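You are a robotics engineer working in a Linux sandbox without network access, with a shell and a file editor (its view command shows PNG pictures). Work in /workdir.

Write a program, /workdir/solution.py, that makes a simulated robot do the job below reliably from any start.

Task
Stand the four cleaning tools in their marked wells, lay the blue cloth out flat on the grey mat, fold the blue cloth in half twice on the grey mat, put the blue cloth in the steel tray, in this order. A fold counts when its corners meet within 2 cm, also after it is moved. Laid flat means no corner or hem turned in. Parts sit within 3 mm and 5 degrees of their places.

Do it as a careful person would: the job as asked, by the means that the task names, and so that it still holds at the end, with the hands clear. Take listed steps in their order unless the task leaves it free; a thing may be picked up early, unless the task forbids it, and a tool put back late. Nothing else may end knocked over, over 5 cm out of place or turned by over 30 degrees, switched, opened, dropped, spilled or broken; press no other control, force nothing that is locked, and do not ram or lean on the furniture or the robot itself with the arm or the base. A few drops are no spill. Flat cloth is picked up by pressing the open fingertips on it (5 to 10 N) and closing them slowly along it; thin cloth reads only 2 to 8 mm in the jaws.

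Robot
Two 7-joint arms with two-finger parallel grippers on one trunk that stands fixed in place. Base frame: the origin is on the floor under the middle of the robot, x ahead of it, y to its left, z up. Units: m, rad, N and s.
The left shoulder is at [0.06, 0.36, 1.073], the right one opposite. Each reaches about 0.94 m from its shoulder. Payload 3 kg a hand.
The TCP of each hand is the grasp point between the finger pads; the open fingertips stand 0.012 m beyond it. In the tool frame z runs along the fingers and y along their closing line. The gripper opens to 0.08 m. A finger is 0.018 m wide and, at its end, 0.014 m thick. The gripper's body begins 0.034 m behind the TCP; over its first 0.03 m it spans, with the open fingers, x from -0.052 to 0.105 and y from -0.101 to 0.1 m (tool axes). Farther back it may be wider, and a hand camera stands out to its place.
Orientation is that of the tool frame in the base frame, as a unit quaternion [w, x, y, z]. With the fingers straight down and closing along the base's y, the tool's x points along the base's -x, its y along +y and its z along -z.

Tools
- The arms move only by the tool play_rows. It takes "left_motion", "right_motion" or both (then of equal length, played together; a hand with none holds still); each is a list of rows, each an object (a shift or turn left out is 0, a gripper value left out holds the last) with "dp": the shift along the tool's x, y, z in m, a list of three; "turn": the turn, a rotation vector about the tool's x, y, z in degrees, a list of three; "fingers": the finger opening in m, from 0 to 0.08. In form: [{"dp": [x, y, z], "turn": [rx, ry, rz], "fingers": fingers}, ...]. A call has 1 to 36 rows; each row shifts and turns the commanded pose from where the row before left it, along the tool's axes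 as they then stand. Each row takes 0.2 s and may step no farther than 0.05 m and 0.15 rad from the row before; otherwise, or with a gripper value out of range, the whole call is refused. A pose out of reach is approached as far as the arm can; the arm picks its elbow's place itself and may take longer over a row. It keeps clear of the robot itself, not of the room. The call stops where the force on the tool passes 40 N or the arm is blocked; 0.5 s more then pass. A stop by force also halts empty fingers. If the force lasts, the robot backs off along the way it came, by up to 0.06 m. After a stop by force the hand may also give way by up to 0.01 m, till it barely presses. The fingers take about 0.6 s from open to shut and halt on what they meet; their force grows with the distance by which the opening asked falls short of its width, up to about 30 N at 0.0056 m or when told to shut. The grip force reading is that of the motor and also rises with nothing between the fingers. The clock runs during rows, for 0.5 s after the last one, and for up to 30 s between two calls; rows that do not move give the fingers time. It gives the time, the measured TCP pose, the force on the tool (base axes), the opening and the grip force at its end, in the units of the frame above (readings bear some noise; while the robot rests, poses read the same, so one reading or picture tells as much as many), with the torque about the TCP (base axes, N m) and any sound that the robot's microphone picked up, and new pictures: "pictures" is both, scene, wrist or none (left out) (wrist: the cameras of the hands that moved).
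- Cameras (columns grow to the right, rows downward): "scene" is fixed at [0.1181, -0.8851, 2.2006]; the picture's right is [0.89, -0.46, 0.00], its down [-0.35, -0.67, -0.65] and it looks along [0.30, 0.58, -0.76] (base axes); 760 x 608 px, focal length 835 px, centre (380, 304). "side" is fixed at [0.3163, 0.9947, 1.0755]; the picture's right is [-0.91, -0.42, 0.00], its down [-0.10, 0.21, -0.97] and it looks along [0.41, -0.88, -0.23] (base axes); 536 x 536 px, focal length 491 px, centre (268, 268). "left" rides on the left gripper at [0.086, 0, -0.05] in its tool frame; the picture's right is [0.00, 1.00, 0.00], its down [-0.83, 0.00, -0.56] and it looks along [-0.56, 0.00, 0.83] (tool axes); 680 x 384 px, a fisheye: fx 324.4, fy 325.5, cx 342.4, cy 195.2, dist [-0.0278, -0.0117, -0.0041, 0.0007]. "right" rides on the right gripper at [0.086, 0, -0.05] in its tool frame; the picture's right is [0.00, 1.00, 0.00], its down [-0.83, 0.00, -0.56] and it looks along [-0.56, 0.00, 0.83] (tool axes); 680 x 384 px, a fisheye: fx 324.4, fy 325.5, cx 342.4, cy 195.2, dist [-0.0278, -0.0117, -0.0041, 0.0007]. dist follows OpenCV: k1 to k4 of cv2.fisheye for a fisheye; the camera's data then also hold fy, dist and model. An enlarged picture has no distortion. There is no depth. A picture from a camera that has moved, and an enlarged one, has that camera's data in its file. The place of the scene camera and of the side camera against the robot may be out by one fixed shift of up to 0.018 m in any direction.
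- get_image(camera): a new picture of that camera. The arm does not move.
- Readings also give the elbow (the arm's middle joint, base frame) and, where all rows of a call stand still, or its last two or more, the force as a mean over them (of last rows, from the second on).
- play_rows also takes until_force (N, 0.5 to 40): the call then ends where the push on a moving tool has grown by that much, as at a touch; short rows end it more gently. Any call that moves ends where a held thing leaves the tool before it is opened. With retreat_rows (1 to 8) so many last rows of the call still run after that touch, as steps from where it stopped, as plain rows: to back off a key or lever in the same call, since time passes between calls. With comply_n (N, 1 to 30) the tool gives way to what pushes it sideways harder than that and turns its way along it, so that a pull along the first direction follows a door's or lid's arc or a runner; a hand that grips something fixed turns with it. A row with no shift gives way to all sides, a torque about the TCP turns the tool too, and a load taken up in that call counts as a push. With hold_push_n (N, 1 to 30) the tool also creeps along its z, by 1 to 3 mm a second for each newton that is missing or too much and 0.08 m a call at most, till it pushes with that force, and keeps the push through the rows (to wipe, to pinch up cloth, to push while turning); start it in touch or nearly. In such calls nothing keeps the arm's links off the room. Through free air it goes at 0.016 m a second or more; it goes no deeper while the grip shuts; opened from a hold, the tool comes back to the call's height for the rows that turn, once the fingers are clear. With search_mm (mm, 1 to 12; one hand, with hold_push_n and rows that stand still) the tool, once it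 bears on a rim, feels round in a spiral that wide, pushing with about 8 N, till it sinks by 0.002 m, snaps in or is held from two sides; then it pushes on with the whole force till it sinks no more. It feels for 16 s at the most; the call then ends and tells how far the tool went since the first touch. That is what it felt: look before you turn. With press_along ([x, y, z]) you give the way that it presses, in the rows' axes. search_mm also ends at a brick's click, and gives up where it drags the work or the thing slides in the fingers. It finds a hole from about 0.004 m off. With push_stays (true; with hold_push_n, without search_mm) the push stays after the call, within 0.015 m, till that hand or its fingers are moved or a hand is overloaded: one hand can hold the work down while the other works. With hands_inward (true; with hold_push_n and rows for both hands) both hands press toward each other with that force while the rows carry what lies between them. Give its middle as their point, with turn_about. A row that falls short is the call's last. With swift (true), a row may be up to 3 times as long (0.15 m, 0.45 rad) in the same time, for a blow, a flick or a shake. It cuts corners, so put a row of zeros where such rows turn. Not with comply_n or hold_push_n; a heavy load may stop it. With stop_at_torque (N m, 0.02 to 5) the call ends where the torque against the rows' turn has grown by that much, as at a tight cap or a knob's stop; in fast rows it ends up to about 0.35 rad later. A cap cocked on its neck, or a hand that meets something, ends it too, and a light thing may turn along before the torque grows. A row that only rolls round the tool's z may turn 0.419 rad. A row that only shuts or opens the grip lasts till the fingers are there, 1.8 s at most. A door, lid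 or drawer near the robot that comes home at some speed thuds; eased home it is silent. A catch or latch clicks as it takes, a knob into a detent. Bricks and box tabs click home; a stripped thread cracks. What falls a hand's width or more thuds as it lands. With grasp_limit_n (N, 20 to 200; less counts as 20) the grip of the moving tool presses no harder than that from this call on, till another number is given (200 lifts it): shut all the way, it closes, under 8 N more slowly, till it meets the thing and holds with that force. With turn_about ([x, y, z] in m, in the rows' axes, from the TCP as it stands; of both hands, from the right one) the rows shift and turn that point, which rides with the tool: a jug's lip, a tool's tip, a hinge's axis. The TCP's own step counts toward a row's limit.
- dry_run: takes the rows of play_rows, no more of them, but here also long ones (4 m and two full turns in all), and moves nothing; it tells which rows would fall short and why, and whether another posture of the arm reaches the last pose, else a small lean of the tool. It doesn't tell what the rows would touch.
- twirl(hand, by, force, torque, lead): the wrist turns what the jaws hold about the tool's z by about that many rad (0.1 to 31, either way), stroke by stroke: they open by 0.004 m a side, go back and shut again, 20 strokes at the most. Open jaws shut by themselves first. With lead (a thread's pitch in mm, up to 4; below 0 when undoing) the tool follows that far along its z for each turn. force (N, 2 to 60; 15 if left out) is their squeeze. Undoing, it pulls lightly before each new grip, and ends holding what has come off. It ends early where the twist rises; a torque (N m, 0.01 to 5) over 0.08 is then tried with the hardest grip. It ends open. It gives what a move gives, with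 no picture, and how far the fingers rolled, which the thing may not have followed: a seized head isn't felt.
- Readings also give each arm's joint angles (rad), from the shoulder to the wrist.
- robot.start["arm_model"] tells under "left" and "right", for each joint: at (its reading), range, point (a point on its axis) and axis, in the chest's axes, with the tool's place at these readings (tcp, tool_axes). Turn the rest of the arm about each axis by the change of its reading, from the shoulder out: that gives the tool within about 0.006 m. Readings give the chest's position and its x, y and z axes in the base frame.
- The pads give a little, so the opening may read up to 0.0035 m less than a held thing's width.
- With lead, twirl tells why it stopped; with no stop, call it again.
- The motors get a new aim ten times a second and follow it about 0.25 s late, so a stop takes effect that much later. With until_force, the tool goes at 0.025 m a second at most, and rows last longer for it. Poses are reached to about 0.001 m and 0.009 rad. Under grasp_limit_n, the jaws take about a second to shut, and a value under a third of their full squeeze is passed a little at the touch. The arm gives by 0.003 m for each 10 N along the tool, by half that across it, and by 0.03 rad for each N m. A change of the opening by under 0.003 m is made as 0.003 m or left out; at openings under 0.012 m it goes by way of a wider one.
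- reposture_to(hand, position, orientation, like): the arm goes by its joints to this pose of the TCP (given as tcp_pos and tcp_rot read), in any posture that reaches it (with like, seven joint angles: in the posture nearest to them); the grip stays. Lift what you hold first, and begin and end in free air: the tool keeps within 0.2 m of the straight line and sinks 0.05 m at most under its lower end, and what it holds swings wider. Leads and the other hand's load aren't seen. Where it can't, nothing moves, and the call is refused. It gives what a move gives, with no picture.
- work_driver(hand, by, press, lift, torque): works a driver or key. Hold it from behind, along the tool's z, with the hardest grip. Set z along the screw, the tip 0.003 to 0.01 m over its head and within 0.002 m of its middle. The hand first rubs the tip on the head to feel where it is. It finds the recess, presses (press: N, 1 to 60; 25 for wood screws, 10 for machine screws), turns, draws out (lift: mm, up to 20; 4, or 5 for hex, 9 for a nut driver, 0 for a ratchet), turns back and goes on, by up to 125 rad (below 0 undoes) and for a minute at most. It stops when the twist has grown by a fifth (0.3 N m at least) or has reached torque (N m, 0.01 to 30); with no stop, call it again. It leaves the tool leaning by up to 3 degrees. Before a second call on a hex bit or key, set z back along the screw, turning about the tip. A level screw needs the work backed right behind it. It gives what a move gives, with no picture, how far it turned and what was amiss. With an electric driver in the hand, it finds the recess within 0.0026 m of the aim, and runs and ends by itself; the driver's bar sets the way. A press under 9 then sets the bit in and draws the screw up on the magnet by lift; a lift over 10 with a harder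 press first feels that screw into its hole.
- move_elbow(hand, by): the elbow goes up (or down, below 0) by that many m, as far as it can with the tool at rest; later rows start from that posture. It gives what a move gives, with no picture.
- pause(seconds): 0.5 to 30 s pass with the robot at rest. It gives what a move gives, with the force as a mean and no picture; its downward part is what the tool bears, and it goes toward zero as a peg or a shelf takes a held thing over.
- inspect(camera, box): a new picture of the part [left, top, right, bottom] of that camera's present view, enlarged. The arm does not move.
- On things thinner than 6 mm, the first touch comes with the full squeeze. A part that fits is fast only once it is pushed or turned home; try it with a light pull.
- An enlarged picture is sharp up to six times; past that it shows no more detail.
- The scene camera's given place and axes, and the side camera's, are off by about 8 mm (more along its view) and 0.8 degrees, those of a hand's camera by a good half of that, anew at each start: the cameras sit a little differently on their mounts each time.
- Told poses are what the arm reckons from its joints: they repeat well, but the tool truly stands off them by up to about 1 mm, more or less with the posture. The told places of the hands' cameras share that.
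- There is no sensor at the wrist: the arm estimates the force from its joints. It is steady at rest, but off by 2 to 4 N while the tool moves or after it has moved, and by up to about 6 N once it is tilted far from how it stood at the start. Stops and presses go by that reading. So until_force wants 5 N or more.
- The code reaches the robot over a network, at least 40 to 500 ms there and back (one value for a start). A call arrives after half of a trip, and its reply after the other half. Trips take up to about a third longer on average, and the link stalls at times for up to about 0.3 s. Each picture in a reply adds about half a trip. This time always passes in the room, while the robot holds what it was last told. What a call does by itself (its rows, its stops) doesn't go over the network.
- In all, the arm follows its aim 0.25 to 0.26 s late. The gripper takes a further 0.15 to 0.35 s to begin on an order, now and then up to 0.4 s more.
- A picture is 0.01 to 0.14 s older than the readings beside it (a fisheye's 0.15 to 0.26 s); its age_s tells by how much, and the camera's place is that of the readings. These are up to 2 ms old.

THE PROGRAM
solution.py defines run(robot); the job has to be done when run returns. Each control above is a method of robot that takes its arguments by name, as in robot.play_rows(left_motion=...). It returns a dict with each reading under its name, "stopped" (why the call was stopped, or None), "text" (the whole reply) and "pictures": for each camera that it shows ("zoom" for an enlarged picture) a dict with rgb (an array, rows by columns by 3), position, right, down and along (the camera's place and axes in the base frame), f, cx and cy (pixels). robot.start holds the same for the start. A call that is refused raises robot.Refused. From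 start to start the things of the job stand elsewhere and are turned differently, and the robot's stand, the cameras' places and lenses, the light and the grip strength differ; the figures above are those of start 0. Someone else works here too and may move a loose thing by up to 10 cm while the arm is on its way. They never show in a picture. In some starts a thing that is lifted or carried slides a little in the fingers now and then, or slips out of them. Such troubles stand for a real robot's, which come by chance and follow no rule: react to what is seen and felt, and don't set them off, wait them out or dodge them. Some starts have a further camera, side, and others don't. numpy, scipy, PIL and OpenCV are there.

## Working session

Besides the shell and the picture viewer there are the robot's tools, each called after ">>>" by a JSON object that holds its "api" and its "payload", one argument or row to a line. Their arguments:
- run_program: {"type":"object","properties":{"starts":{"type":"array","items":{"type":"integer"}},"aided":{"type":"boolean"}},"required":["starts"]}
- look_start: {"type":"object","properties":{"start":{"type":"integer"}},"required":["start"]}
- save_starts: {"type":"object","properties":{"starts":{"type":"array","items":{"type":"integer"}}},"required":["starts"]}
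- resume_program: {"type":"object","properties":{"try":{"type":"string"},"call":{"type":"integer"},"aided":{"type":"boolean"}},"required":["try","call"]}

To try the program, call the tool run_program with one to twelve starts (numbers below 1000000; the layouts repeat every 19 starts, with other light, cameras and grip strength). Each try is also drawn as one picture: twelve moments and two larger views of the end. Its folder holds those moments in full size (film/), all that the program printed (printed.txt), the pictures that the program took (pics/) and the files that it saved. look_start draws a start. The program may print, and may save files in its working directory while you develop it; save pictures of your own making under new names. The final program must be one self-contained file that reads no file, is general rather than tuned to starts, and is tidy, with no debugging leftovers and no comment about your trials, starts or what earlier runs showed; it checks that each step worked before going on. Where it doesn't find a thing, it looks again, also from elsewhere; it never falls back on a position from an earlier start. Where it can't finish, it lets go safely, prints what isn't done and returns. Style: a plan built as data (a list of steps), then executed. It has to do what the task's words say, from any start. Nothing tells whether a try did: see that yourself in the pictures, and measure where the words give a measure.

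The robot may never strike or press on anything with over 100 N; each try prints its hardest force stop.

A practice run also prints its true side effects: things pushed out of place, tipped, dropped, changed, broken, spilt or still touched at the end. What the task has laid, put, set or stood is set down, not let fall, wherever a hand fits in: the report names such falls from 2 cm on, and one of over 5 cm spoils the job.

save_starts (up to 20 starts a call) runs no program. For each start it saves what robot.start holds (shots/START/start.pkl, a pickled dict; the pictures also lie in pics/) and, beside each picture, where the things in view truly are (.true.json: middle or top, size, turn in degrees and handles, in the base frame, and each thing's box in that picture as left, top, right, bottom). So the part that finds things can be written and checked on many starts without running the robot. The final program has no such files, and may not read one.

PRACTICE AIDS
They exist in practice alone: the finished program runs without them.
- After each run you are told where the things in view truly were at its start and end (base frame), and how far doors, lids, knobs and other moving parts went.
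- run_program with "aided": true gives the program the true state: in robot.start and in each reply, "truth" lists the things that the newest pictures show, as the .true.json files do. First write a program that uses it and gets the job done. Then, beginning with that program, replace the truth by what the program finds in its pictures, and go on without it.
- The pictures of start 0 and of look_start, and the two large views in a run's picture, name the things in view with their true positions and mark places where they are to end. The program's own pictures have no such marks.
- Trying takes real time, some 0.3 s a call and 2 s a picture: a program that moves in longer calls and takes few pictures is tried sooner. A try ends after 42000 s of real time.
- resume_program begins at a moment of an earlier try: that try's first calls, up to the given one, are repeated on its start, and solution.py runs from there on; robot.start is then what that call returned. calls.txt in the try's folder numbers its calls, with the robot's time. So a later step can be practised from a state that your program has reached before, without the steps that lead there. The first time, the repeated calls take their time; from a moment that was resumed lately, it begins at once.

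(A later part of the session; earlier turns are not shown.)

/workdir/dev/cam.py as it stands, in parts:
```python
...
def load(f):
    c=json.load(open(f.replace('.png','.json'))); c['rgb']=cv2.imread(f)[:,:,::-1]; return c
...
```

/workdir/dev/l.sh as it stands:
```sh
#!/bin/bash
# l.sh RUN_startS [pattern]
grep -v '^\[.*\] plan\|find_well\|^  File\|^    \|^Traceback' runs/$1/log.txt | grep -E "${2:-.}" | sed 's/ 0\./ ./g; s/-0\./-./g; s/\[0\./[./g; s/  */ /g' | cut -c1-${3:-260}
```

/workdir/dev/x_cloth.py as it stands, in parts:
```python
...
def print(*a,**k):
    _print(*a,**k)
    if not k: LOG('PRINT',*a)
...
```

```bash
cd /workdir; cat dev/p/50_rack.py
```

```text
# ---------------------------------------------------------------------------- standing the tools

TOOL_SEARCHES = (   # views, and the middle and reach of the area searched, from the middle of the mat
    ((Pose(vec(0.1, 0.26, 0.3), 90), Pose(vec(-0.12, 0.26, 0.3), 90), Pose(vec(-0.16, 0.35, 0.3), 0)),
     vec(0.05, 0.33, 0), (0.3, 0.18)),
    ((Pose(vec(0.02, 0.35, 0.32), 0), Pose(vec(0, 0.36, 0.32), -90), Pose(vec(-0.16, 0.36, 0.32), -90)),
     vec(0.05, 0.24, 0), (0.32, 0.32)),
    ((Pose(vec(-0.2, 0.05, 0.36), 0), Pose(vec(0, 0.05, 0.36), 0), Pose(vec(0, 0.1, 0.36), -90),
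      Pose(vec(0, 0.46, 0.36), 90), Pose(vec(-0.15, 0.5, 0.36), 0)),
     vec(0.05, 0.2, 0), (0.34, 0.55)),
)
CLOSE_VIEWS = (Pose(vec(0, 0.02, 0.19), -90), Pose(vec(0, 0, 0.19), 0), Pose(vec(0, -0.02, 0.19), 80))
ABOVE_RIM = (0.026, 1)  # the heights on a tool that show when it stands in its well
OVER_TOOLS = 0.15       # a height at which the fingers pass over all the tools
BODY = vec(-0.052, 0, -0.3), vec(0.105, 0.101, -0.034)


def clearance(pose, opening, points):
    """The least distance between the hand and some points; below 0 if one is inside."""
    local = (points - pose.at) @ pose.axes
    local[:, 1] = abs(local[:, 1])
    flare = 0.5 * np.clip(FINGERTIP - local[:, 2:], 0, 0.046) * Y
    finger = vec(-0.01, opening / 2, -0.034), vec(0.01, opening / 2 + 0.014, FINGERTIP) + flare
    gaps = [np.maximum(low - local, local - high) for low, high in (BODY, finger)]
    return min((np.linalg.norm(gap.clip(0), axis=1) + gap.max(1).clip(None, 0)).min() for gap in gaps)


def lowest(pose):
    """The height of the lowest corner of the hand's body."""
    return min((pose.at + pose.axes @ vec(end[0], 0, BODY[1][2]))[2] for end in BODY)


def setting_pose(goal, held, yaw):
    """The pose in which the hand gives a held tool a stance."""
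    plumb = Pose(np.zeros(3), yaw)
    axes = Rotation.align_vectors([goal.axis], [held.in_room(plumb).axis])[0].as_matrix() @ plumb.axes
    return Pose.of(goal.foot - axes @ held.foot, axes, yaw)


def distance_to_line(points, start, end):
    along = np.clip((points - start) @ (end - start) / np.sum((end - start) ** 2), 0, 1)
    return np.linalg.norm(points - start - np.outer(along, end - start), axis=1).min()


class Racking:
    """Stands the tools in their wells, with the left hand."""

    def __init__(self, arms, scene):
        self.arms, self.scene = arms, scene

    @property
    def pose(self):
        return self.arms.pose("left")

    def seat(self, tool):
        return Stance(self.scene.wells[tool] + WELL_FLOOR * Z, Z)

    def seated(self, tool):
        return tool in self.scene.stances and np.allclose(self.scene.stances[tool].foot, self.seat(tool).foot)

    def grounded(self, foot):
        """An upright stance on the bench, on the mat or on the plate that bears the wells."""
        wells = np.array(list(self.scene.wells.values()))
        on_plate = ((wells.min(0) - 0.035 < foot) & (foot < wells.max(0) + 0.035))[:2].all()
        on_mat = (abs(foot - self.scene.mat) < MAT_HALF)[:2].all()
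        return Stance(level(foot) + (WELL_FLOOR * on_plate + MAT_TOP * on_mat) * Z, Z)

    def travel(self, goal, fingers=None):
        """Goes over the tools to a pose, and turns only where the leaflet is well away."""
        line = self.scene.mat[0] + 0.1
        start, end = (pose.at_height(max(pose.at[2], OVER_TOOLS + 0.0015 * np.linalg.norm(pose.tilt)))
                      for pose in (self.pose, goal))
        way = [start] + [pose.moved(min(0, line - pose.at[0]) * X) for pose in (start, end)] + [end, goal]
        self.arms.follow({"left": way}, [1] * len(way), fingers)

    def feel_way(self, goal, force, step=0.005):
        """Goes slowly to a pose; tells whether the hand met something on the way."""
        count = int(np.linalg.norm(goal.at - self.pose.at) / step) + 1
        return self.arms.play(self.arms.rows({"left": [goal]}, [count]), until_force=force) is not None

    def note(self, tool, views, grid):
        """Looks for a tool in some views; tells whether it was found."""
        seat = self.seat(tool)
        if best_match(views, tool, seat[None], ABOVE_RIM)[1] > 0.35:
            self.travel(Pose(seat.at(0.16), 80), WIDE_OPEN)
            if self.sight(tool, seat, 0.008, ABOVE_RIM):
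                self.scene.stances[tool] = seat
                return True
        stance, score = find_tool(views, tool, grid)
        self.scene.stances.pop(tool, None)
        if score > 1.05:
            self.scene.stances[tool] = self.grounded(stance.foot) if stance.upright else stance
        return score > 1.05

    def find_tools(self):
        """Finds the tools that are not in their wells yet, from more and more places if need be."""
        mat, views = self.scene.mat, []
        missing = [tool for tool in TOOLS if not self.seated(tool)]
        for poses, middle, reach in TOOL_SEARCHES:
            if missing:
                self.travel(self.arms.in_reach("left", poses[0].moved(mat)), WIDE_OPEN)
                views += look_round(self.arms, "left", mat, poses)
                missing = [tool for tool in missing if not self.note(tool, views, Grid(mat + middle, *reach, 0.004))]

    def inspect(self, tool):
        """Measures a fallen tool from close above it."""
        middle = level(self.scene.stances[tool].at(tool.length / 2))
        over = middle + min(0, self.scene.mat[0] + 0.1 - middle[0]) * X
        self.travel(self.arms.in_reach("left", CLOSE_VIEWS[0].moved(over)), WIDE_OPEN)
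        if not self.note(tool, look_round(self.arms, "left", over, CLOSE_VIEWS), Grid(middle, 0.09, 0.09, 0.003)):
            raise Trouble(f"the {tool.name} is not where it was")

    def rate(self, pose, opening, stance, obstacles):
        """How good a pose is for taking or setting down a tool: by the room round the hand,
        the camera's sight of the tool and the turn of the wrist."""
        above = pose.moved(0.06 * Z)
        if not (self.arms.can_roll("left", pose) and all(self.arms.reaches("left", p) for p in (pose, above))):
            return -np.inf
        room = min(clearance(pose.moved(lift * Z), opening, obstacles) for lift in (0, 0.025, 0.06))
        sight = distance_to_line(obstacles, stance.foot + 0.03 * stance.axis, above.at + above.axes @ CAMERA)
        return 100 * min(room, 0.008) + 10 * min(room, 0.02) + 10 * min(sight, 0.02) - abs(pose.yaw) / 1500

    def plan(self, tool):
        """(rating, pose for taking an upright tool, yaw for setting it into its well)."""
        stance, seat, obstacles, plans = self.scene.stances[tool], self.seat(tool), self.scene.obstacles(tool), []
        for pitch in (0, 6, -6, 12, -12, 18, -18, 24, -24):
            grips = [Pose(stance.foot + tool.grip * Z, yaw).leant(pitch, yaw) for yaw in range(-195, 120, 15)]
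            held = stance.in_hand(grips[0])
            taking, grip = max(((self.rate(grip, tool.opening, stance, obstacles), grip) for grip in grips),
                               key=itemgetter(0))
            setting, yaw = max((self.rate(setting_pose(seat, held, other.yaw), tool.opening, seat, obstacles)
                                - abs(other.yaw - grip.yaw) / 1500, other.yaw) for other in grips)
            plans.append((min(taking, setting) + 0.1 * max(taking, setting) - abs(pitch) / 80, grip, yaw))
        return max(plans, key=itemgetter(0))

    def sight(self, tool, stance, reach, heights=WHOLE):
        """Measures a tool again from where the hand is; gives None if it is not about there."""
        view = self.arms.look("left")
        found = fit_level([view], tool, stance, heights, reach + 0.003)
        there = paint_match(view, tool, found[None], heights)[0] > 0.6 and apart(found.foot, stance.foot) < reach
        return found if there else None

    def take(self, tool, grip, opening, hover):
        """Grips a tool, feeling the way down from a height, and gives its stance in the hand."""
        stance = self.scene.stances[tool]
        held = stance.in_hand(grip)
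        self.travel(grip.moved((hover + 0.02) * Z), WIDE_OPEN)
        stance = self.sight(tool, stance, 0.01)
        if not stance:
            raise Trouble(f"the {tool.name} is not where it was")
        grip = grip.to(stance.foot - grip.axes @ held.foot)
        self.arms.move({"left": grip.moved(hover * Z)}, fingers=opening)
        self.arms.set_fingers(["left"], opening)
        if self.feel_way(grip, 6) and self.pose.at[2] > min(grip.at[2] + 0.01, 0.03):
            raise Trouble(f"the hand met something on its way down to the {tool.name}")
        self.arms.set_fingers(["left"], 0)
        if not 0.004 < self.arms.opening("left") < opening - 0.008:
            raise Trouble(f"the fingers missed the {tool.name}")
        return held

    def look_at_held(self, tool, held):
        """Checks that the tool is still in the hand; gives its stance there, and the view."""
        view = self.arms.look("left")
        if self.arms.opening("left") < 0.002:
            raise Trouble(f"the {tool.name} slipped out of the fingers")
        return fit_held(view, tool, self.pose, held), view

    def route(self, tool, held, end):
        """The lowest and shortest clear way for a held tool, from here to over a pose."""
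        obstacles = self.scene.obstacles(tool)

        def clear(start, goal):
            poses = [start.blend(goal, share) for share in np.linspace(0, 1, 20)]
            return all(clearance(pose, tool.opening - 0.016, obstacles) > 0.008
                       and distance_to_line(obstacles, held.in_room(pose).foot + tool.radius_above(0) * Z, pose.at)
                       > tool.radius_above(0) + 0.007 for pose in poses)

        for height in (0.038, 0.135):
            start, goal = (pose.moved((height - held.in_room(pose).foot[2]) * Z) for pose in (self.pose, end))
            shifts = sorted(Grid(np.zeros(3), 0.12, 0.12, 0.04).points.reshape(-1, 3), key=np.linalg.norm)
            for shift, share in itertools.product(shifts, (0.5, 0, 1)):
                turned_so = start.blend(goal, share)
                via = turned_so.to(start.blend(goal, 0.5).at + shift)
                if self.arms.reaches("left", via) and clear(start, via) and clear(via, goal):
                    return [start, via, goal]
        return [start, start.blend(goal, 0.5), goal]

    def carry(self, tool, held, end):
        start, via, goal = self.route(tool, held, end)
        self.arms.move({"left": start}, 0.015)
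        legs = [int(apart(one.at, other.at) / 0.02) + 1 for one, other in ((start, via), (via, goal))]
        self.arms.follow({"left": [via, goal]}, legs)

    def insert(self, tool, held, yaw):
        """Lowers the tool into its well, and aims anew after each touch of the rim.
        Gives the tool's stance in the hand, and whether it went in."""
        seat = self.seat(tool)
        for miss in (0 * X, 0 * X, *(0.0015 * heading(yaw + turn) for turn in (0, 180, 90, 270))):
            held, _ = self.look_at_held(tool, held)
            self.arms.move({"left": setting_pose(seat, held, yaw).moved(0.028 * Z)}, 0.015)
            held, view = self.look_at_held(tool, held)
            foot = fit_level([view], tool, held.in_room(self.pose), (0, 0.03)).foot
            well, _ = find_well([view], tool, seat.foot, (0.003, 0.003), 0.0002, level(view.camera()[0] - foot))
            self.arms.move({"left": self.pose.moved(level(well - foot) + miss - 0.004 * Z)}, 0.002)
            self.feel_way(self.pose.moved((WELL_FLOOR - 0.003 - held.in_room(self.pose).foot[2]) * Z), 9, 0.003)
            if held.in_room(self.pose).foot[2] < WELL_FLOOR + 0.007:
                return held, True
            self.arms.move({"left": self.pose.moved(0.014 * Z)}, 0.007)
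        return held, False

    def let_go(self, tool):
        self.arms.set_fingers(["left"], tool.opening)
        self.arms.move({"left": self.pose.moved(0.06 * Z)}, 0.02)
        self.arms.set_fingers(["left"], WIDE_OPEN)

    def stand_in_well(self, tool, grip, yaw):
        origin = self.scene.stances[tool]
        held = self.take(tool, grip, tool.opening, 0.05)
        self.carry(tool, held, setting_pose(self.seat(tool), held, yaw))
        held, went_in = self.insert(tool, held, yaw)
        if not went_in:
            back = setting_pose(origin, held, grip.yaw)
            self.carry(tool, held, back)
            self.feel_way(back.moved(-0.01 * Z), 6)
        self.let_go(tool)
        if not self.sight(tool, self.seat(tool), 0.008, ABOVE_RIM):
            raise Trouble(f"the {tool.name} did not go into its well")
        self.scene.stances[tool] = self.seat(tool)

    def grips_on_fallen(self, tool, stance, heights, pitches):
        """(rating, grip, opening) for grips across a fallen tool."""
        obstacles = self.scene.obstacles(tool)
        for height, turn, pitch in itertools.product(heights, range(-360, 361, 180), pitches):
            at, yaw = stance.at(height), bearing(stance.axis) + turn
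            grip = Pose(level(at) + max(at[2], 0.018) * Z, yaw).leant(pitch, yaw)
            opening = 2 * tool.radius_near(height) + 0.018
            if lowest(grip) > 0.006:
                rating = min(self.rate(grip, opening, stance, obstacles), 0.8)
                yield rating - abs(height - 0.035) - abs(pitch) / 900, grip, opening

    def places_on_mat(self, tool):
        """(rating, stance) for standing a tool on the mat, or laying it where it can be stood up from."""
        obstacles = self.scene.obstacles(tool)
        for x, y in itertools.product((-0.12, -0.04), (0.06, 0, -0.06)):
            spot = self.scene.mat + vec(x, y, MAT_TOP)
            room = min(0.15, distance_to_line(obstacles, spot, spot + 0.01 * X)) - 0.1 * abs(y) + 0.01 * x
            yield 0.4 + room, Stance(spot, Z)
            for turn in (-90, 90):
                axis = heading(bearing(spot - SHOULDER["left"]) + turn)
                lying = Stance(spot + tool.radius_above(0) * Z - tool.length / 2 * axis, axis)
                if any(rating > 0.6 and lying.in_hand(grip).axis[0] < 0
                       for rating, grip, _ in self.grips_on_fallen(tool, lying, [tool.grip], [-42])):
                    yield room, lying

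    def rescues(self, tool):
        """Ways to take a fallen tool to the mat, as (rating, grip, opening, pose for letting go).
        It is stood up where the grip allows that, and else laid down to be gripped anew."""
        stance, places = self.scene.stances[tool], list(self.places_on_mat(tool))
        grips = self.grips_on_fallen(tool, stance, (tool.grip, 0.045, 0.03, 0.012), (0, 17, -14, -28, -42))
        for (rating, grip, opening), (bonus, goal) in itertools.product([g for g in grips if g[0] > -2], places):
            held, outward = stance.in_hand(grip), bearing(goal.foot - SHOULDER["left"])
            for end in (setting_pose(goal, held, outward + turn) for turn in (-90, 90)):
                if lowest(end) > 0.006 and np.linalg.norm(end.tilt) < 55 and self.arms.reaches("left", end):
                    yield rating + bonus, grip, opening, end

    def rescue(self, tool):
        self.inspect(tool)
        if self.scene.stances[tool].upright:
            return
        rating, grip, opening, end = max(self.rescues(tool), key=itemgetter(0), default=(-np.inf,) * 4)
        if rating < -1:
            raise Trouble(f"there is no room to take the fallen {tool.name}")
        held = self.take(tool, grip, opening, 0.11)
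        self.arms.move({"left": self.pose.moved(0.06 * Z)}, 0.015)
        self.travel(end.moved(0.025 * Z))
        self.feel_way(end.moved(-0.01 * Z), 6, 0.003)
        stance = held.in_room(self.pose)
        self.scene.stances[tool] = self.grounded(stance.foot) if stance.upright else stance
        self.arms.move({"left": self.pose.moved(0.001 * Z)})
        self.arms.set_fingers(["left"], min(WIDE_OPEN, opening + 0.02))
        self.arms.move({"left": self.pose.moved(-0.05 * self.pose.axes[:, 2])}, 0.015)

    def next_move(self):
        waiting = [tool for tool in self.scene.stances if not self.seated(tool)]
        fallen = [tool for tool in waiting if not self.scene.stances[tool].upright]
        plans = [(tool, *self.plan(tool)) for tool in waiting if tool not in fallen]
        tool, rating, grip, yaw = max(plans, key=lambda plan: min(plan[1], 1.1) - plan[0].length,
                                      default=(None, -1, None, None))
        if fallen and (rating < 0 or max((way[0] for way in self.rescues(fallen[0])), default=0) > 0.45):
            self.rescue(fallen[0])
        elif rating < 0:
            raise Trouble(f"there is no room to take the {tool.name}")
        else:
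            self.stand_in_well(tool, grip, yaw)

    def stand_all(self):
        self.find_tools()
        for _ in range(3 * len(TOOLS)):
            if not all(map(self.seated, self.scene.stances)):
                self.next_move()
        missing = [tool.name for tool in TOOLS if not self.seated(tool)]
        if missing:
            raise Trouble(f"the {missing[0]} is not in its well")

    def recover(self):
        """Frees the hand after trouble, without letting anything fall."""
        if self.arms.opening("left") > 0.003 and self.arms.reply["left_grasp_force"] > 10:
            self.feel_way(self.pose.at_height(0.015), 6)
        self.arms.set_fingers(["left"], np.clip(self.arms.opening("left") + 0.016, 0.04, WIDE_OPEN))
        self.arms.rise(["left"], OVER_TOOLS + 0.03)
```

```bash
cd /workdir; for s in 20 24; do echo == $s; dev/l.sh 039_start$s '=====|PRINT|TEXT|STOP' 230 | sed -n '1,45p'; done
```

```text
== 20
[0 0s] ===== find the mat and the wells
[14 34s] ===== stand the four tools in their wells
[66 137s] STOP stopped in row 1 (left hand): the held thing left the tool; the commanded pose is now the measured one
[66 138s] PRINT Trouble: the dust blower slipped out of the fingers
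[68 141s] ===== stand the four tools in their wells
[90 196s] STOP stopped in row 10 (left hand): the force on the tool changed by as much as was asked; the commanded pose now l
[107 225s] STOP stopped in row 6 (left hand): the force on the tool changed by as much as was asked; the commanded pose now li
[117 243s] ===== set the right camera by the mat
[126 265s] ===== lay the cloth out flat on the mat
[142 301s] STOP stopped in row 9 (left hand): the held thing left the tool; the commanded pose is now the measured one
[159 342s] PRINT Trouble: the cloth is not all on the mat
[159 342s] ===== lay the cloth out flat on the mat
[168 361s] STOP stopped in row 9 (left hand): the held thing left the tool; the commanded pose is now the measured one
[187 407s] PRINT Trouble: the cloth is not all on the mat
[187 407s] ===== lay the cloth out flat on the mat
[196 428s] STOP stopped in row 8 (left hand): the held thing left the tool; the commanded pose is now the measured one
[212 477s] ===== fold the cloth in half
[222 506s] ===== fold the cloth in half again
[232 528s] TEXT left hand out of reach, approached as far as the arm can: row 2 (row 2: the arm would meet the other arm; short by .007 m and .0 rad)
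[232 530s] PRINT Trouble: a pose is out of reach
[233 530s] TEXT left hand out of reach, approached as far as the arm can: row 1 (row 1: the arm would meet the other arm; short by .014 m and .0 rad)
[233 531s] PRINT Trouble: a pose is out of reach
[235 535s] PRINT Trouble: the corners of the first fold do not meet
[237 538s] PRINT Trouble: the cloth is not all on the mat
[237 538s] ===== lay the cloth out flat on the mat
[249 563s] TEXT left hand out of reach, approached as far as the arm can: row 9 (row 9: the arm would meet the other arm; short by .008 m and .07 rad)
[249 569s] PRINT Trouble: a pose is out of reach
[250 571s] PRINT Not done: lay the cloth out flat on the mat
[250 571s] PRINT Not done: fold the cloth in half
[250 571s] PRINT Not done: fold the cloth in half again
[250 571s] PRINT Not done: slide the cloth to the bench's edge
[250 571s] PRINT Not done: put the cloth in the tray
[250 571s] PRINT Not done: take the hands away
[250 571s] PRINT END gap 22.4
== 24
[0 0s] ===== find the mat and the wells
[14 29s] ===== stand the four tools in their wells
[51 101s] STOP stopped in row 9 (left hand): the force on the tool changed by as much as was asked; the commanded pose now li
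[85 161s] STOP stopped in row 10 (left hand): the force on the tool changed by as much as was asked; the commanded pose now l
[89 169s] ===== set the right camera by the mat
[99 191s] ===== lay the cloth out flat on the mat
[129 265s] ===== fold the cloth in half
[139 295s] ===== fold the cloth in half again
[149 316s] TEXT left hand out of reach, approached as far as the arm can: row 3 (row 3: the arm would meet the other arm; short by .019 m and .0 rad)
[149 318s] PRINT Trouble: a pose is out of reach
[150 318s] TEXT left hand out of reach, approached as far as the arm can: row 1 (row 1: the arm would meet the other arm; short by .017 m and .0 rad)
[150 318s] PRINT Trouble: a pose is out of reach
[152 323s] PRINT Trouble: the corners of the first fold do not meet
[154 326s] PRINT Trouble: a corner or hem of the cloth is turned in
[154 326s] ===== lay the cloth out flat on the mat
[166 349s] TEXT left hand out of reach, approached as far as the arm can: row 9 (row 9: the arm would meet the other arm; short by .007 m and .07 rad)
[166 355s] PRINT Trouble: a pose is out of reach
[166 355s] ===== lay the cloth out flat on the mat
[178 380s] TEXT left hand out of reach, approached as far as the arm can: row 2 (row 2: the arm would meet the other arm; short by .013 m and .122 rad)
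[178 382s] PRINT Trouble: a pose is out of reach
[178 382s] ===== lay the cloth out flat on the mat
[190 405s] TEXT right hand out of reach, approached as far as the arm can: row 8 (row 8: the arm would meet the other arm; short by .005 m and .052 rad)
[190 409s] PRINT Trouble: a pose is out of reach
[190 409s] PRINT Not done: lay the cloth out flat on the mat
[190 409s] PRINT Not done: fold the cloth in half
[190 409s] PRINT Not done: fold the cloth in half again
[190 409s] PRINT Not done: slide the cloth to the bench's edge
[190 409s] PRINT Not done: put the cloth in the tray
[190 409s] PRINT Not done: take the hands away
[190 409s] PRINT END gap 8.1
```

```bash
cd /workdir; for s in 26 37 27 25 23; do echo == $s; dev/l.sh 039_start$s '=====|PRINT|TEXT' 190 | grep -v "Not done" | sed -n '3,45p'; done
```

```text
== 26
[63 132s] PRINT Trouble: stopped in row 11 (left hand): the held thing left the tool; the commanded pose is now the measured one
[65 135s] ===== stand the four tools in their wells
[112 228s] ===== set the right camera by the mat
[122 250s] ===== lay the cloth out flat on the mat
[157 328s] PRINT Trouble: the cloth is not all on the mat
[157 328s] ===== lay the cloth out flat on the mat
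[185 390s] PRINT Trouble: the cloth is not all on the mat
[185 390s] ===== lay the cloth out flat on the mat
[214 462s] ===== fold the cloth in half
[224 496s] ===== fold the cloth in half again
[235 520s] TEXT left hand out of reach, approached as far as the arm can: row 2 (row 2: the arm would meet the other arm; short by .015 m and .0 rad)
[235 521s] PRINT Trouble: a pose is out of reach
[236 521s] TEXT left hand out of reach, approached as far as the arm can: row 1 (row 1: the arm would meet the other arm; short by .019 m and .0 rad)
[236 522s] PRINT Trouble: a pose is out of reach
[237 522s] TEXT left hand out of reach, approached as far as the arm can: row 1 (row 1: the arm would meet the other arm; short by .008 m and .0 rad)
[237 523s] PRINT Trouble: a pose is out of reach
[238 523s] TEXT left hand out of reach, approached as far as the arm can: row 1 (row 1: the arm would meet the other arm; short by .008 m and .0 rad)
[238 524s] PRINT Trouble: a pose is out of reach
[238 524s] ===== lay the cloth out flat on the mat
[239 524s] TEXT left hand out of reach, approached as far as the arm can: row 1 (row 1: the arm would meet the other arm; short by .019 m and .0 rad)
[239 525s] PRINT Trouble: a pose is out of reach
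[240 525s] TEXT left hand out of reach, approached as far as the arm can: row 1 (row 1: the arm would meet the other arm; short by .019 m and .0 rad)
[240 526s] PRINT Trouble: a pose is out of reach
[240 526s] PRINT END gap 16.8
== 37
[89 176s] ===== set the right camera by the mat
[98 196s] ===== lay the cloth out flat on the mat
[132 279s] ===== fold the cloth in half
[142 311s] ===== fold the cloth in half again
[152 333s] TEXT left hand out of reach, approached as far as the arm can: row 2 (row 2: the arm would meet the other arm; short by .004 m and .0 rad)
[152 334s] PRINT Trouble: a pose is out of reach
[153 334s] TEXT left hand out of reach, approached as far as the arm can: row 1 (row 1: the arm would meet the other arm; short by .026 m and .0 rad)
[153 335s] PRINT Trouble: a pose is out of reach
[155 340s] PRINT Trouble: the corners of the first fold do not meet
[157 343s] PRINT Trouble: a corner or hem of the cloth is turned in
[157 343s] ===== lay the cloth out flat on the mat
[194 439s] PRINT Trouble: a corner or hem of the cloth is turned in
[194 439s] ===== lay the cloth out flat on the mat
[227 518s] PRINT Trouble: the cloth is not all on the mat
[227 518s] ===== lay the cloth out flat on the mat
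[259 593s] PRINT Trouble: a corner or hem of the cloth is turned in
[259 593s] PRINT END gap 262.1
== 27
[93 171s] PRINT Trouble: the dust blower slipped out of the fingers
[95 173s] ===== stand the four tools in their wells
[129 258s] TEXT left hand out of reach, approached as far as the arm can: row 10 (row 10: joint 1, 7 at its end (1 is at the shoulder); short by .002 m and .07 rad)
[129 261s] PRINT Trouble: a pose is out of reach
[130 262s] ===== stand the four tools in their wells
[180 378s] ===== set the right camera by the mat
[189 397s] ===== lay the cloth out flat on the mat
[222 470s] ===== fold the cloth in half
[232 501s] ===== fold the cloth in half again
[245 532s] ===== slide the cloth to the bench's edge
[255 555s] ===== put the cloth in the tray
[269 595s] ===== take the hands away
[270 598s] PRINT The job is done.
[270 598s] PRINT END gap 18.7
== 25
[95 169s] ===== set the right camera by the mat
[104 190s] ===== lay the cloth out flat on the mat
[136 256s] PRINT Trouble: the cloth is not all on the mat
[136 256s] ===== lay the cloth out flat on the mat
[160 311s] ===== fold the cloth in half
[170 342s] ===== fold the cloth in half again
[185 374s] ===== slide the cloth to the bench's edge
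[195 397s] ===== put the cloth in the tray
[211 438s] PRINT Trouble: the cloth is not where it should be
[215 445s] PRINT Trouble: the cloth is not where it should be
[220 453s] PRINT Trouble: the cloth is not where it should be
[224 461s] PRINT Trouble: the cloth is not where it should be
[228 467s] PRINT Trouble: the cloth is not where it should be
[228 467s] ===== lay the cloth out flat on the mat
[232 474s] TEXT right hand out of reach, approached as far as the arm can: row 9 (row 9: the arm is stretched; short by .023 m and .035 rad)
[232 477s] PRINT Trouble: a pose is out of reach
[232 477s] ===== lay the cloth out flat on the mat
[236 484s] TEXT right hand out of reach, approached as far as the arm can: row 9 (row 9: the arm is stretched; short by .021 m and .035 rad)
[236 487s] PRINT Trouble: a pose is out of reach
[236 487s] PRINT END gap 15.0
== 23
[80 163s] PRINT Trouble: stopped in row 4 (left hand): the held thing left the tool; the commanded pose is now the measured one
[82 166s] ===== stand the four tools in their wells
[102 218s] PRINT Trouble: the fingers missed the lens brush
[104 222s] ===== stand the four tools in their wells
[124 273s] PRINT Trouble: the fingers missed the lens brush
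[126 277s] ===== stand the four tools in their wells
[146 329s] PRINT Trouble: the fingers missed the lens brush
[148 333s] ===== stand the four tools in their wells
[168 386s] PRINT Trouble: the fingers missed the lens brush
[170 389s] ===== stand the four tools in their wells
[190 442s] PRINT Trouble: the fingers missed the lens brush
[192 446s] ===== stand the four tools in their wells
[212 497s] PRINT Trouble: the fingers missed the lens brush
[214 501s] ===== stand the four tools in their wells
[239 564s] TEXT heard: thud
[242 575s] PRINT Trouble: the lens brush is not where it was
[244 577s] ===== stand the four tools in their wells
[264 622s] TEXT left hand out of reach, approached as far as the arm can: row 9 (row 9: joint 1, 7 at its end (1 is at the shoulder); short by .003 m and .105 rad)
[264 625s] PRINT Trouble: a pose is out of reach
[265 626s] ===== stand the four tools in their wells
[285 669s] TEXT left hand out of reach, approached as far as the arm can: row 9 (row 9: joint 1, 7 at its end (1 is at the shoulder); short by .003 m and .122 rad)
[285 672s] PRINT Trouble: a pose is out of reach
[286 673s] PRINT END gap 341.6
```

```bash
cd /workdir; cat > dev/n.py <<'E'
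import pickle,sys,glob,numpy as np,itertools
np.set_printoptions(precision=1,suppress=True,linewidth=220)
for d in sorted(sum([glob.glob(f'runs/{r}_start*') for r in sys.argv[1].split(',')],[])):
    try: S=pickle.load(open(d+'/notes.pkl','rb'))
    except Exception as e: print(d,'none'); continue
    print(d, 'mat',S[0][4][:2].round(3).tolist())
    for kind,n,C,rim,mat,x in S:
        if len(sys.argv)>2 and kind not in sys.argv[2].split(','): continue
        R=(C-mat)[:,:2]*1e3
        if kind=='flat':
            print(f'  {kind:8}{n:4}',R.round(0).astype(int).tolist(),'z',(C[:,2]*1e3).round(0).tolist(),x)
        elif kind in('half','edge'):
            print(f'  {kind:8}{n:4}',R.round(0).astype(int).tolist(),'C0-C1',R[0]-R[1],'C3-C2',R[3]-R[2])
        elif kind=='corner': pass
        else:
            g=max(np.linalg.norm(C[a]-C[b]) for a,b in itertools.combinations(range(4),2))*1e3
            print(f'  {kind:8}{n:4} C1',R[1].round(0),'C0',R[0]-R[1],'C2',R[2]-R[1],'C3',R[3]-R[1],'z',C[:,2]*1e3,f'gap {g:.1f}')
E
python3 dev/n.py 039 flat,half,packet
```

```text
runs/039_start19 mat [0.718, 0.164]
  flat     155 [[-159, -166], [111, -158], [109, 118], [-162, 113]] z [3.0, 3.0, 3.0, 3.0] [[70, 92, 94, 94]]
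  half     165 [[-27, -171], [-29, -164], [-26, 110], [-29, 111]] C0-C1 [ 2. -7.] C3-C2 [-3.  1.]
  packet   180 C1 [ -28. -166.] C0 [ 2. -7.] C2 [6. 2.] C3 [3. 8.] z [3. 5. 6. 9.] gap 16.2
  packet   190 C1 [-100. -562.] C0 [-4. -5.] C2 [ 5. -4.] C3 [10.  1.] z [-3. -1.  1.  6.] gap 17.7
  packet   194 C1 [-100. -562.] C0 [-4. -5.] C2 [ 5. -4.] C3 [10.  1.] z [-3. -1.  1.  6.] gap 17.7
  packet   204 C1 [  76. -259.] C0 [-5.  7.] C2 [-4. -3.] C3 [ -6. -14.] z [ 9.  8.  9. 10.] gap 21.0
runs/039_start20 mat [0.669, 0.216]
  flat     212 [[-161, -165], [109, -163], [110, 114], [-163, 109]] z [3.0, 3.0, 3.0, 3.0] [[88, 94, 92, 98]]
  half     222 [[-29, -171], [-27, -168], [-24, 109], [-29, 106]] C0-C1 [-2. -3.] C3-C2 [-5. -3.]
  half     235 [[-28, -166], [-28, -162], [-35, -184], [-37, -171]] C0-C1 [ 0. -4.] C3-C2 [-2. 13.]
runs/039_start21 mat [0.718, 0.066]
  flat     156 [[-177, -158], [93, -163], [96, 114], [-169, 109]] z [3.0, 3.0, 3.0, 10.0] [[88, 100, 94, 96]]
  half     166 [[-30, -166], [-27, -164], [-26, 112], [-35, 109]] C0-C1 [-3. -2.] C3-C2 [-9. -3.]
  packet   179 C1 [ -27. -158.] C0 [-2. -4.] C2 [-8. -6.] C3 [-16.  12.] z [ 3.  3.  6. 23.] gap 29.2
  packet   189 C1 [-102. -571.] C0 [-3. -1.] C2 [-10.   1.] C3 [-2. 16.] z [-10.  -8.   4.  20.] gap 34.5
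  packet   193 C1 [-102. -571.] C0 [-3. -1.] C2 [-10.   1.] C3 [-2. 16.] z [-10.  -8.   4.  20.] gap 34.5
  packet   203 C1 [  83. -258.] C0 [-4.  4.] C2 [7. 5.] C3 [  7. -11.] z [ 5.  6.  9. 19.] gap 23.3
runs/039_start22 mat [0.719, 0.165]
  flat     130 [[-176, -159], [94, -160], [92, 114], [-177, 110]] z [3.0, 3.0, 3.0, 3.0] [[92, 90, 96, 92]]
  half     140 [[-31, -164], [-29, -167], [-26, 110], [-30, 109]] C0-C1 [-2.  3.] C3-C2 [-4. -1.]
  packet   155 C1 [ -27. -167.] C0 [-2.  3.] C2 [1. 2.] C3 [-1. 11.] z [3. 4. 8. 8.] gap 11.7
  packet   165 C1 [-108. -566.] C0 [2. 3.] C2 [ 2. -2.] C3 [9. 4.] z [-5. -5.  0.  3.] gap 12.7
  packet   169 C1 [-108. -566.] C0 [2. 3.] C2 [ 2. -2.] C3 [9. 4.] z [-5. -5.  0.  3.] gap 12.7
  packet   179 C1 [  80. -254.] C0 [-1.  0.] C2 [-3. -2.] C3 [ -4. -18.] z [10. 11. 14. 13.] gap 18.5
runs/039_start23 none
runs/039_start24 mat [0.567, 0.115]
  flat     129 [[-161, -160], [106, -165], [111, 111], [-160, 110]] z [3.0, 3.0, 3.0, 3.0] [[88, 96, 94, 90]]
  half     139 [[-28, -166], [-28, -169], [-23, 109], [-28, 108]] C0-C1 [0. 3.] C3-C2 [-5. -1.]
  half     152 [[-28, -167], [-27, -169], [-27, -171], [-30, -162]] C0-C1 [-1.  2.] C3-C2 [-3.  9.]
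  flat     154 [[-28, -167], [-27, -169], [-27, -171], [-30, -162]] z [4.0, 5.0, 6.0, 10.0] [[100, 102, 96, 106]]
runs/039_start25 mat [0.768, 0.116]
  flat     160 [[-161, -165], [108, -164], [110, 112], [-162, 108]] z [3.0, 3.0, 3.0, 3.0] [[86, 90, 94, 92]]
  half     170 [[-30, -169], [-29, -167], [-24, 109], [-29, 107]] C0-C1 [-1. -2.] C3-C2 [-5. -2.]
  packet   185 C1 [ -30. -167.] C0 [ 0. -2.] C2 [ 2. -7.] C3 [-2.  4.] z [3. 4. 4. 9.] gap 12.7
  packet   195 C1 [-103. -565.] C0 [-1. -1.] C2 [-4. -5.] C3 [3. 3.] z [-7. -5. -6.  4.] gap 14.6
  packet   199 C1 [-103. -565.] C0 [-1. -1.] C2 [-4. -5.] C3 [3. 3.] z [-7. -5. -6.  4.] gap 14.6
runs/039_start26 mat [0.617, 0.065]
  flat     214 [[-171, -161], [93, -173], [111, 103], [-161, 109]] z [9.0, 3.0, 3.0, 3.0] [[80, 96, 92, 92]]
  half     224 [[-27, -169], [-29, -168], [-22, 110], [-29, 105]] C0-C1 [ 2. -1.] C3-C2 [-7. -5.]
runs/039_start27 mat [0.618, 0.066]
  flat     222 [[-158, -164], [109, -165], [111, 111], [-161, 108]] z [3.0, 3.0, 3.0, 3.0] [[86, 92, 96, 92]]
  half     232 [[-30, -167], [-30, -167], [-24, 109], [-28, 108]] C0-C1 [0. 0.] C3-C2 [-4. -1.]
  packet   245 C1 [ -29. -166.] C0 [0. 0.] C2 [0. 3.] C3 [-4. 12.] z [ 4.  5.  6. 10.] gap 14.0
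  packet   255 C1 [-104. -570.] C0 [0. 0.] C2 [2. 1.] C3 [6. 8.] z [-8. -7. -6.  4.] gap 15.6
  packet   259 C1 [-104. -570.] C0 [0. 0.] C2 [2. 1.] C3 [6. 8.] z [-8. -7. -6.  4.] gap 15.6
  packet   269 C1 [  76. -256.] C0 [-2.  1.] C2 [ 1. -6.] C3 [  2. -17.] z [ 7.  8.  9. 10.] gap 18.7
runs/039_start28 mat [0.669, 0.166]
  flat     187 [[-161, -162], [108, -161], [108, 117], [-164, 111]] z [3.0, 3.0, 3.0, 3.0] [[88, 92, 90, 94]]
  half     197 [[-30, -167], [-28, -167], [-25, 111], [-31, 109]] C0-C1 [-2.  0.] C3-C2 [-6. -2.]
  packet   213 C1 [ -31. -159.] C0 [ 1. -3.] C2 [-3. -8.] C3 [-6.  0.] z [ 4.  4.  6. 11.] gap 10.3
  packet   223 C1 [ -98. -566.] C0 [-1. -2.] C2 [-8. -3.] C3 [-2.  3.] z [-7. -6.  0.  4.] gap 12.1
  packet   227 C1 [ -98. -566.] C0 [-1. -2.] C2 [-8. -3.] C3 [-2.  3.] z [-7. -6.  0.  4.] gap 12.1
  packet   237 C1 [  80. -262.] C0 [-4.  2.] C2 [0. 3.] C3 [ -2. -10.] z [ 7.  9. 10.  9.] gap 13.2
runs/039_start33 mat [0.617, 0.165]
  flat     131 [[-159, -161], [108, -162], [108, 114], [-163, 110]] z [3.0, 3.0, 3.0, 3.0] [[90, 92, 92, 96]]
  half     141 [[-31, -164], [-31, -166], [-24, 111], [-29, 111]] C0-C1 [0. 2.] C3-C2 [-5.  0.]
  packet   154 C1 [ -30. -166.] C0 [0. 3.] C2 [ 4. -4.] C3 [0. 6.] z [ 4.  5.  7. 10.] gap 11.2
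  packet   164 C1 [-109. -563.] C0 [3. 2.] C2 [-1. -5.] C3 [5. 3.] z [-3. -2. -1.  7.] gap 12.8
  packet   168 C1 [-109. -563.] C0 [3. 2.] C2 [-1. -5.] C3 [5. 3.] z [-3. -2. -1.  7.] gap 12.8
  packet   178 C1 [  81. -263.] C0 [-2.  2.] C2 [-4.  0.] C3 [ -2. -14.] z [6. 7. 8. 9.] gap 16.3
runs/039_start37 mat [0.569, 0.065]
  flat     132 [[-161, -166], [108, -166], [110, 109], [-160, 108]] z [3.0, 3.0, 3.0, 3.0] [[74, 94, 94, 94]]
  half     142 [[-28, -170], [-30, -167], [-25, 109], [-30, 109]] C0-C1 [ 2. -3.] C3-C2 [-5.  0.]
  half     155 [[-26, -169], [-29, -166], [-26, -168], [-31, -158]] C0-C1 [ 3. -3.] C3-C2 [-5. 10.]
  flat     157 [[-26, -169], [-29, -166], [-26, -168], [-31, -158]] z [3.0, 4.0, 5.0, 9.0] [[96, 100, 94, 102]]
  flat     194 [[45, 27], [67, 17], [-139, -123], [-158, -104]] z [8.0, 4.0, 3.0, 10.0] [[70, 148, 78, 92]]
  flat     259 [[-63, 99], [-19, 91], [69, -56], [-139, -142]] z [13.0, 7.0, 5.0, 12.0] [[88, 94, 100, 120]]
```

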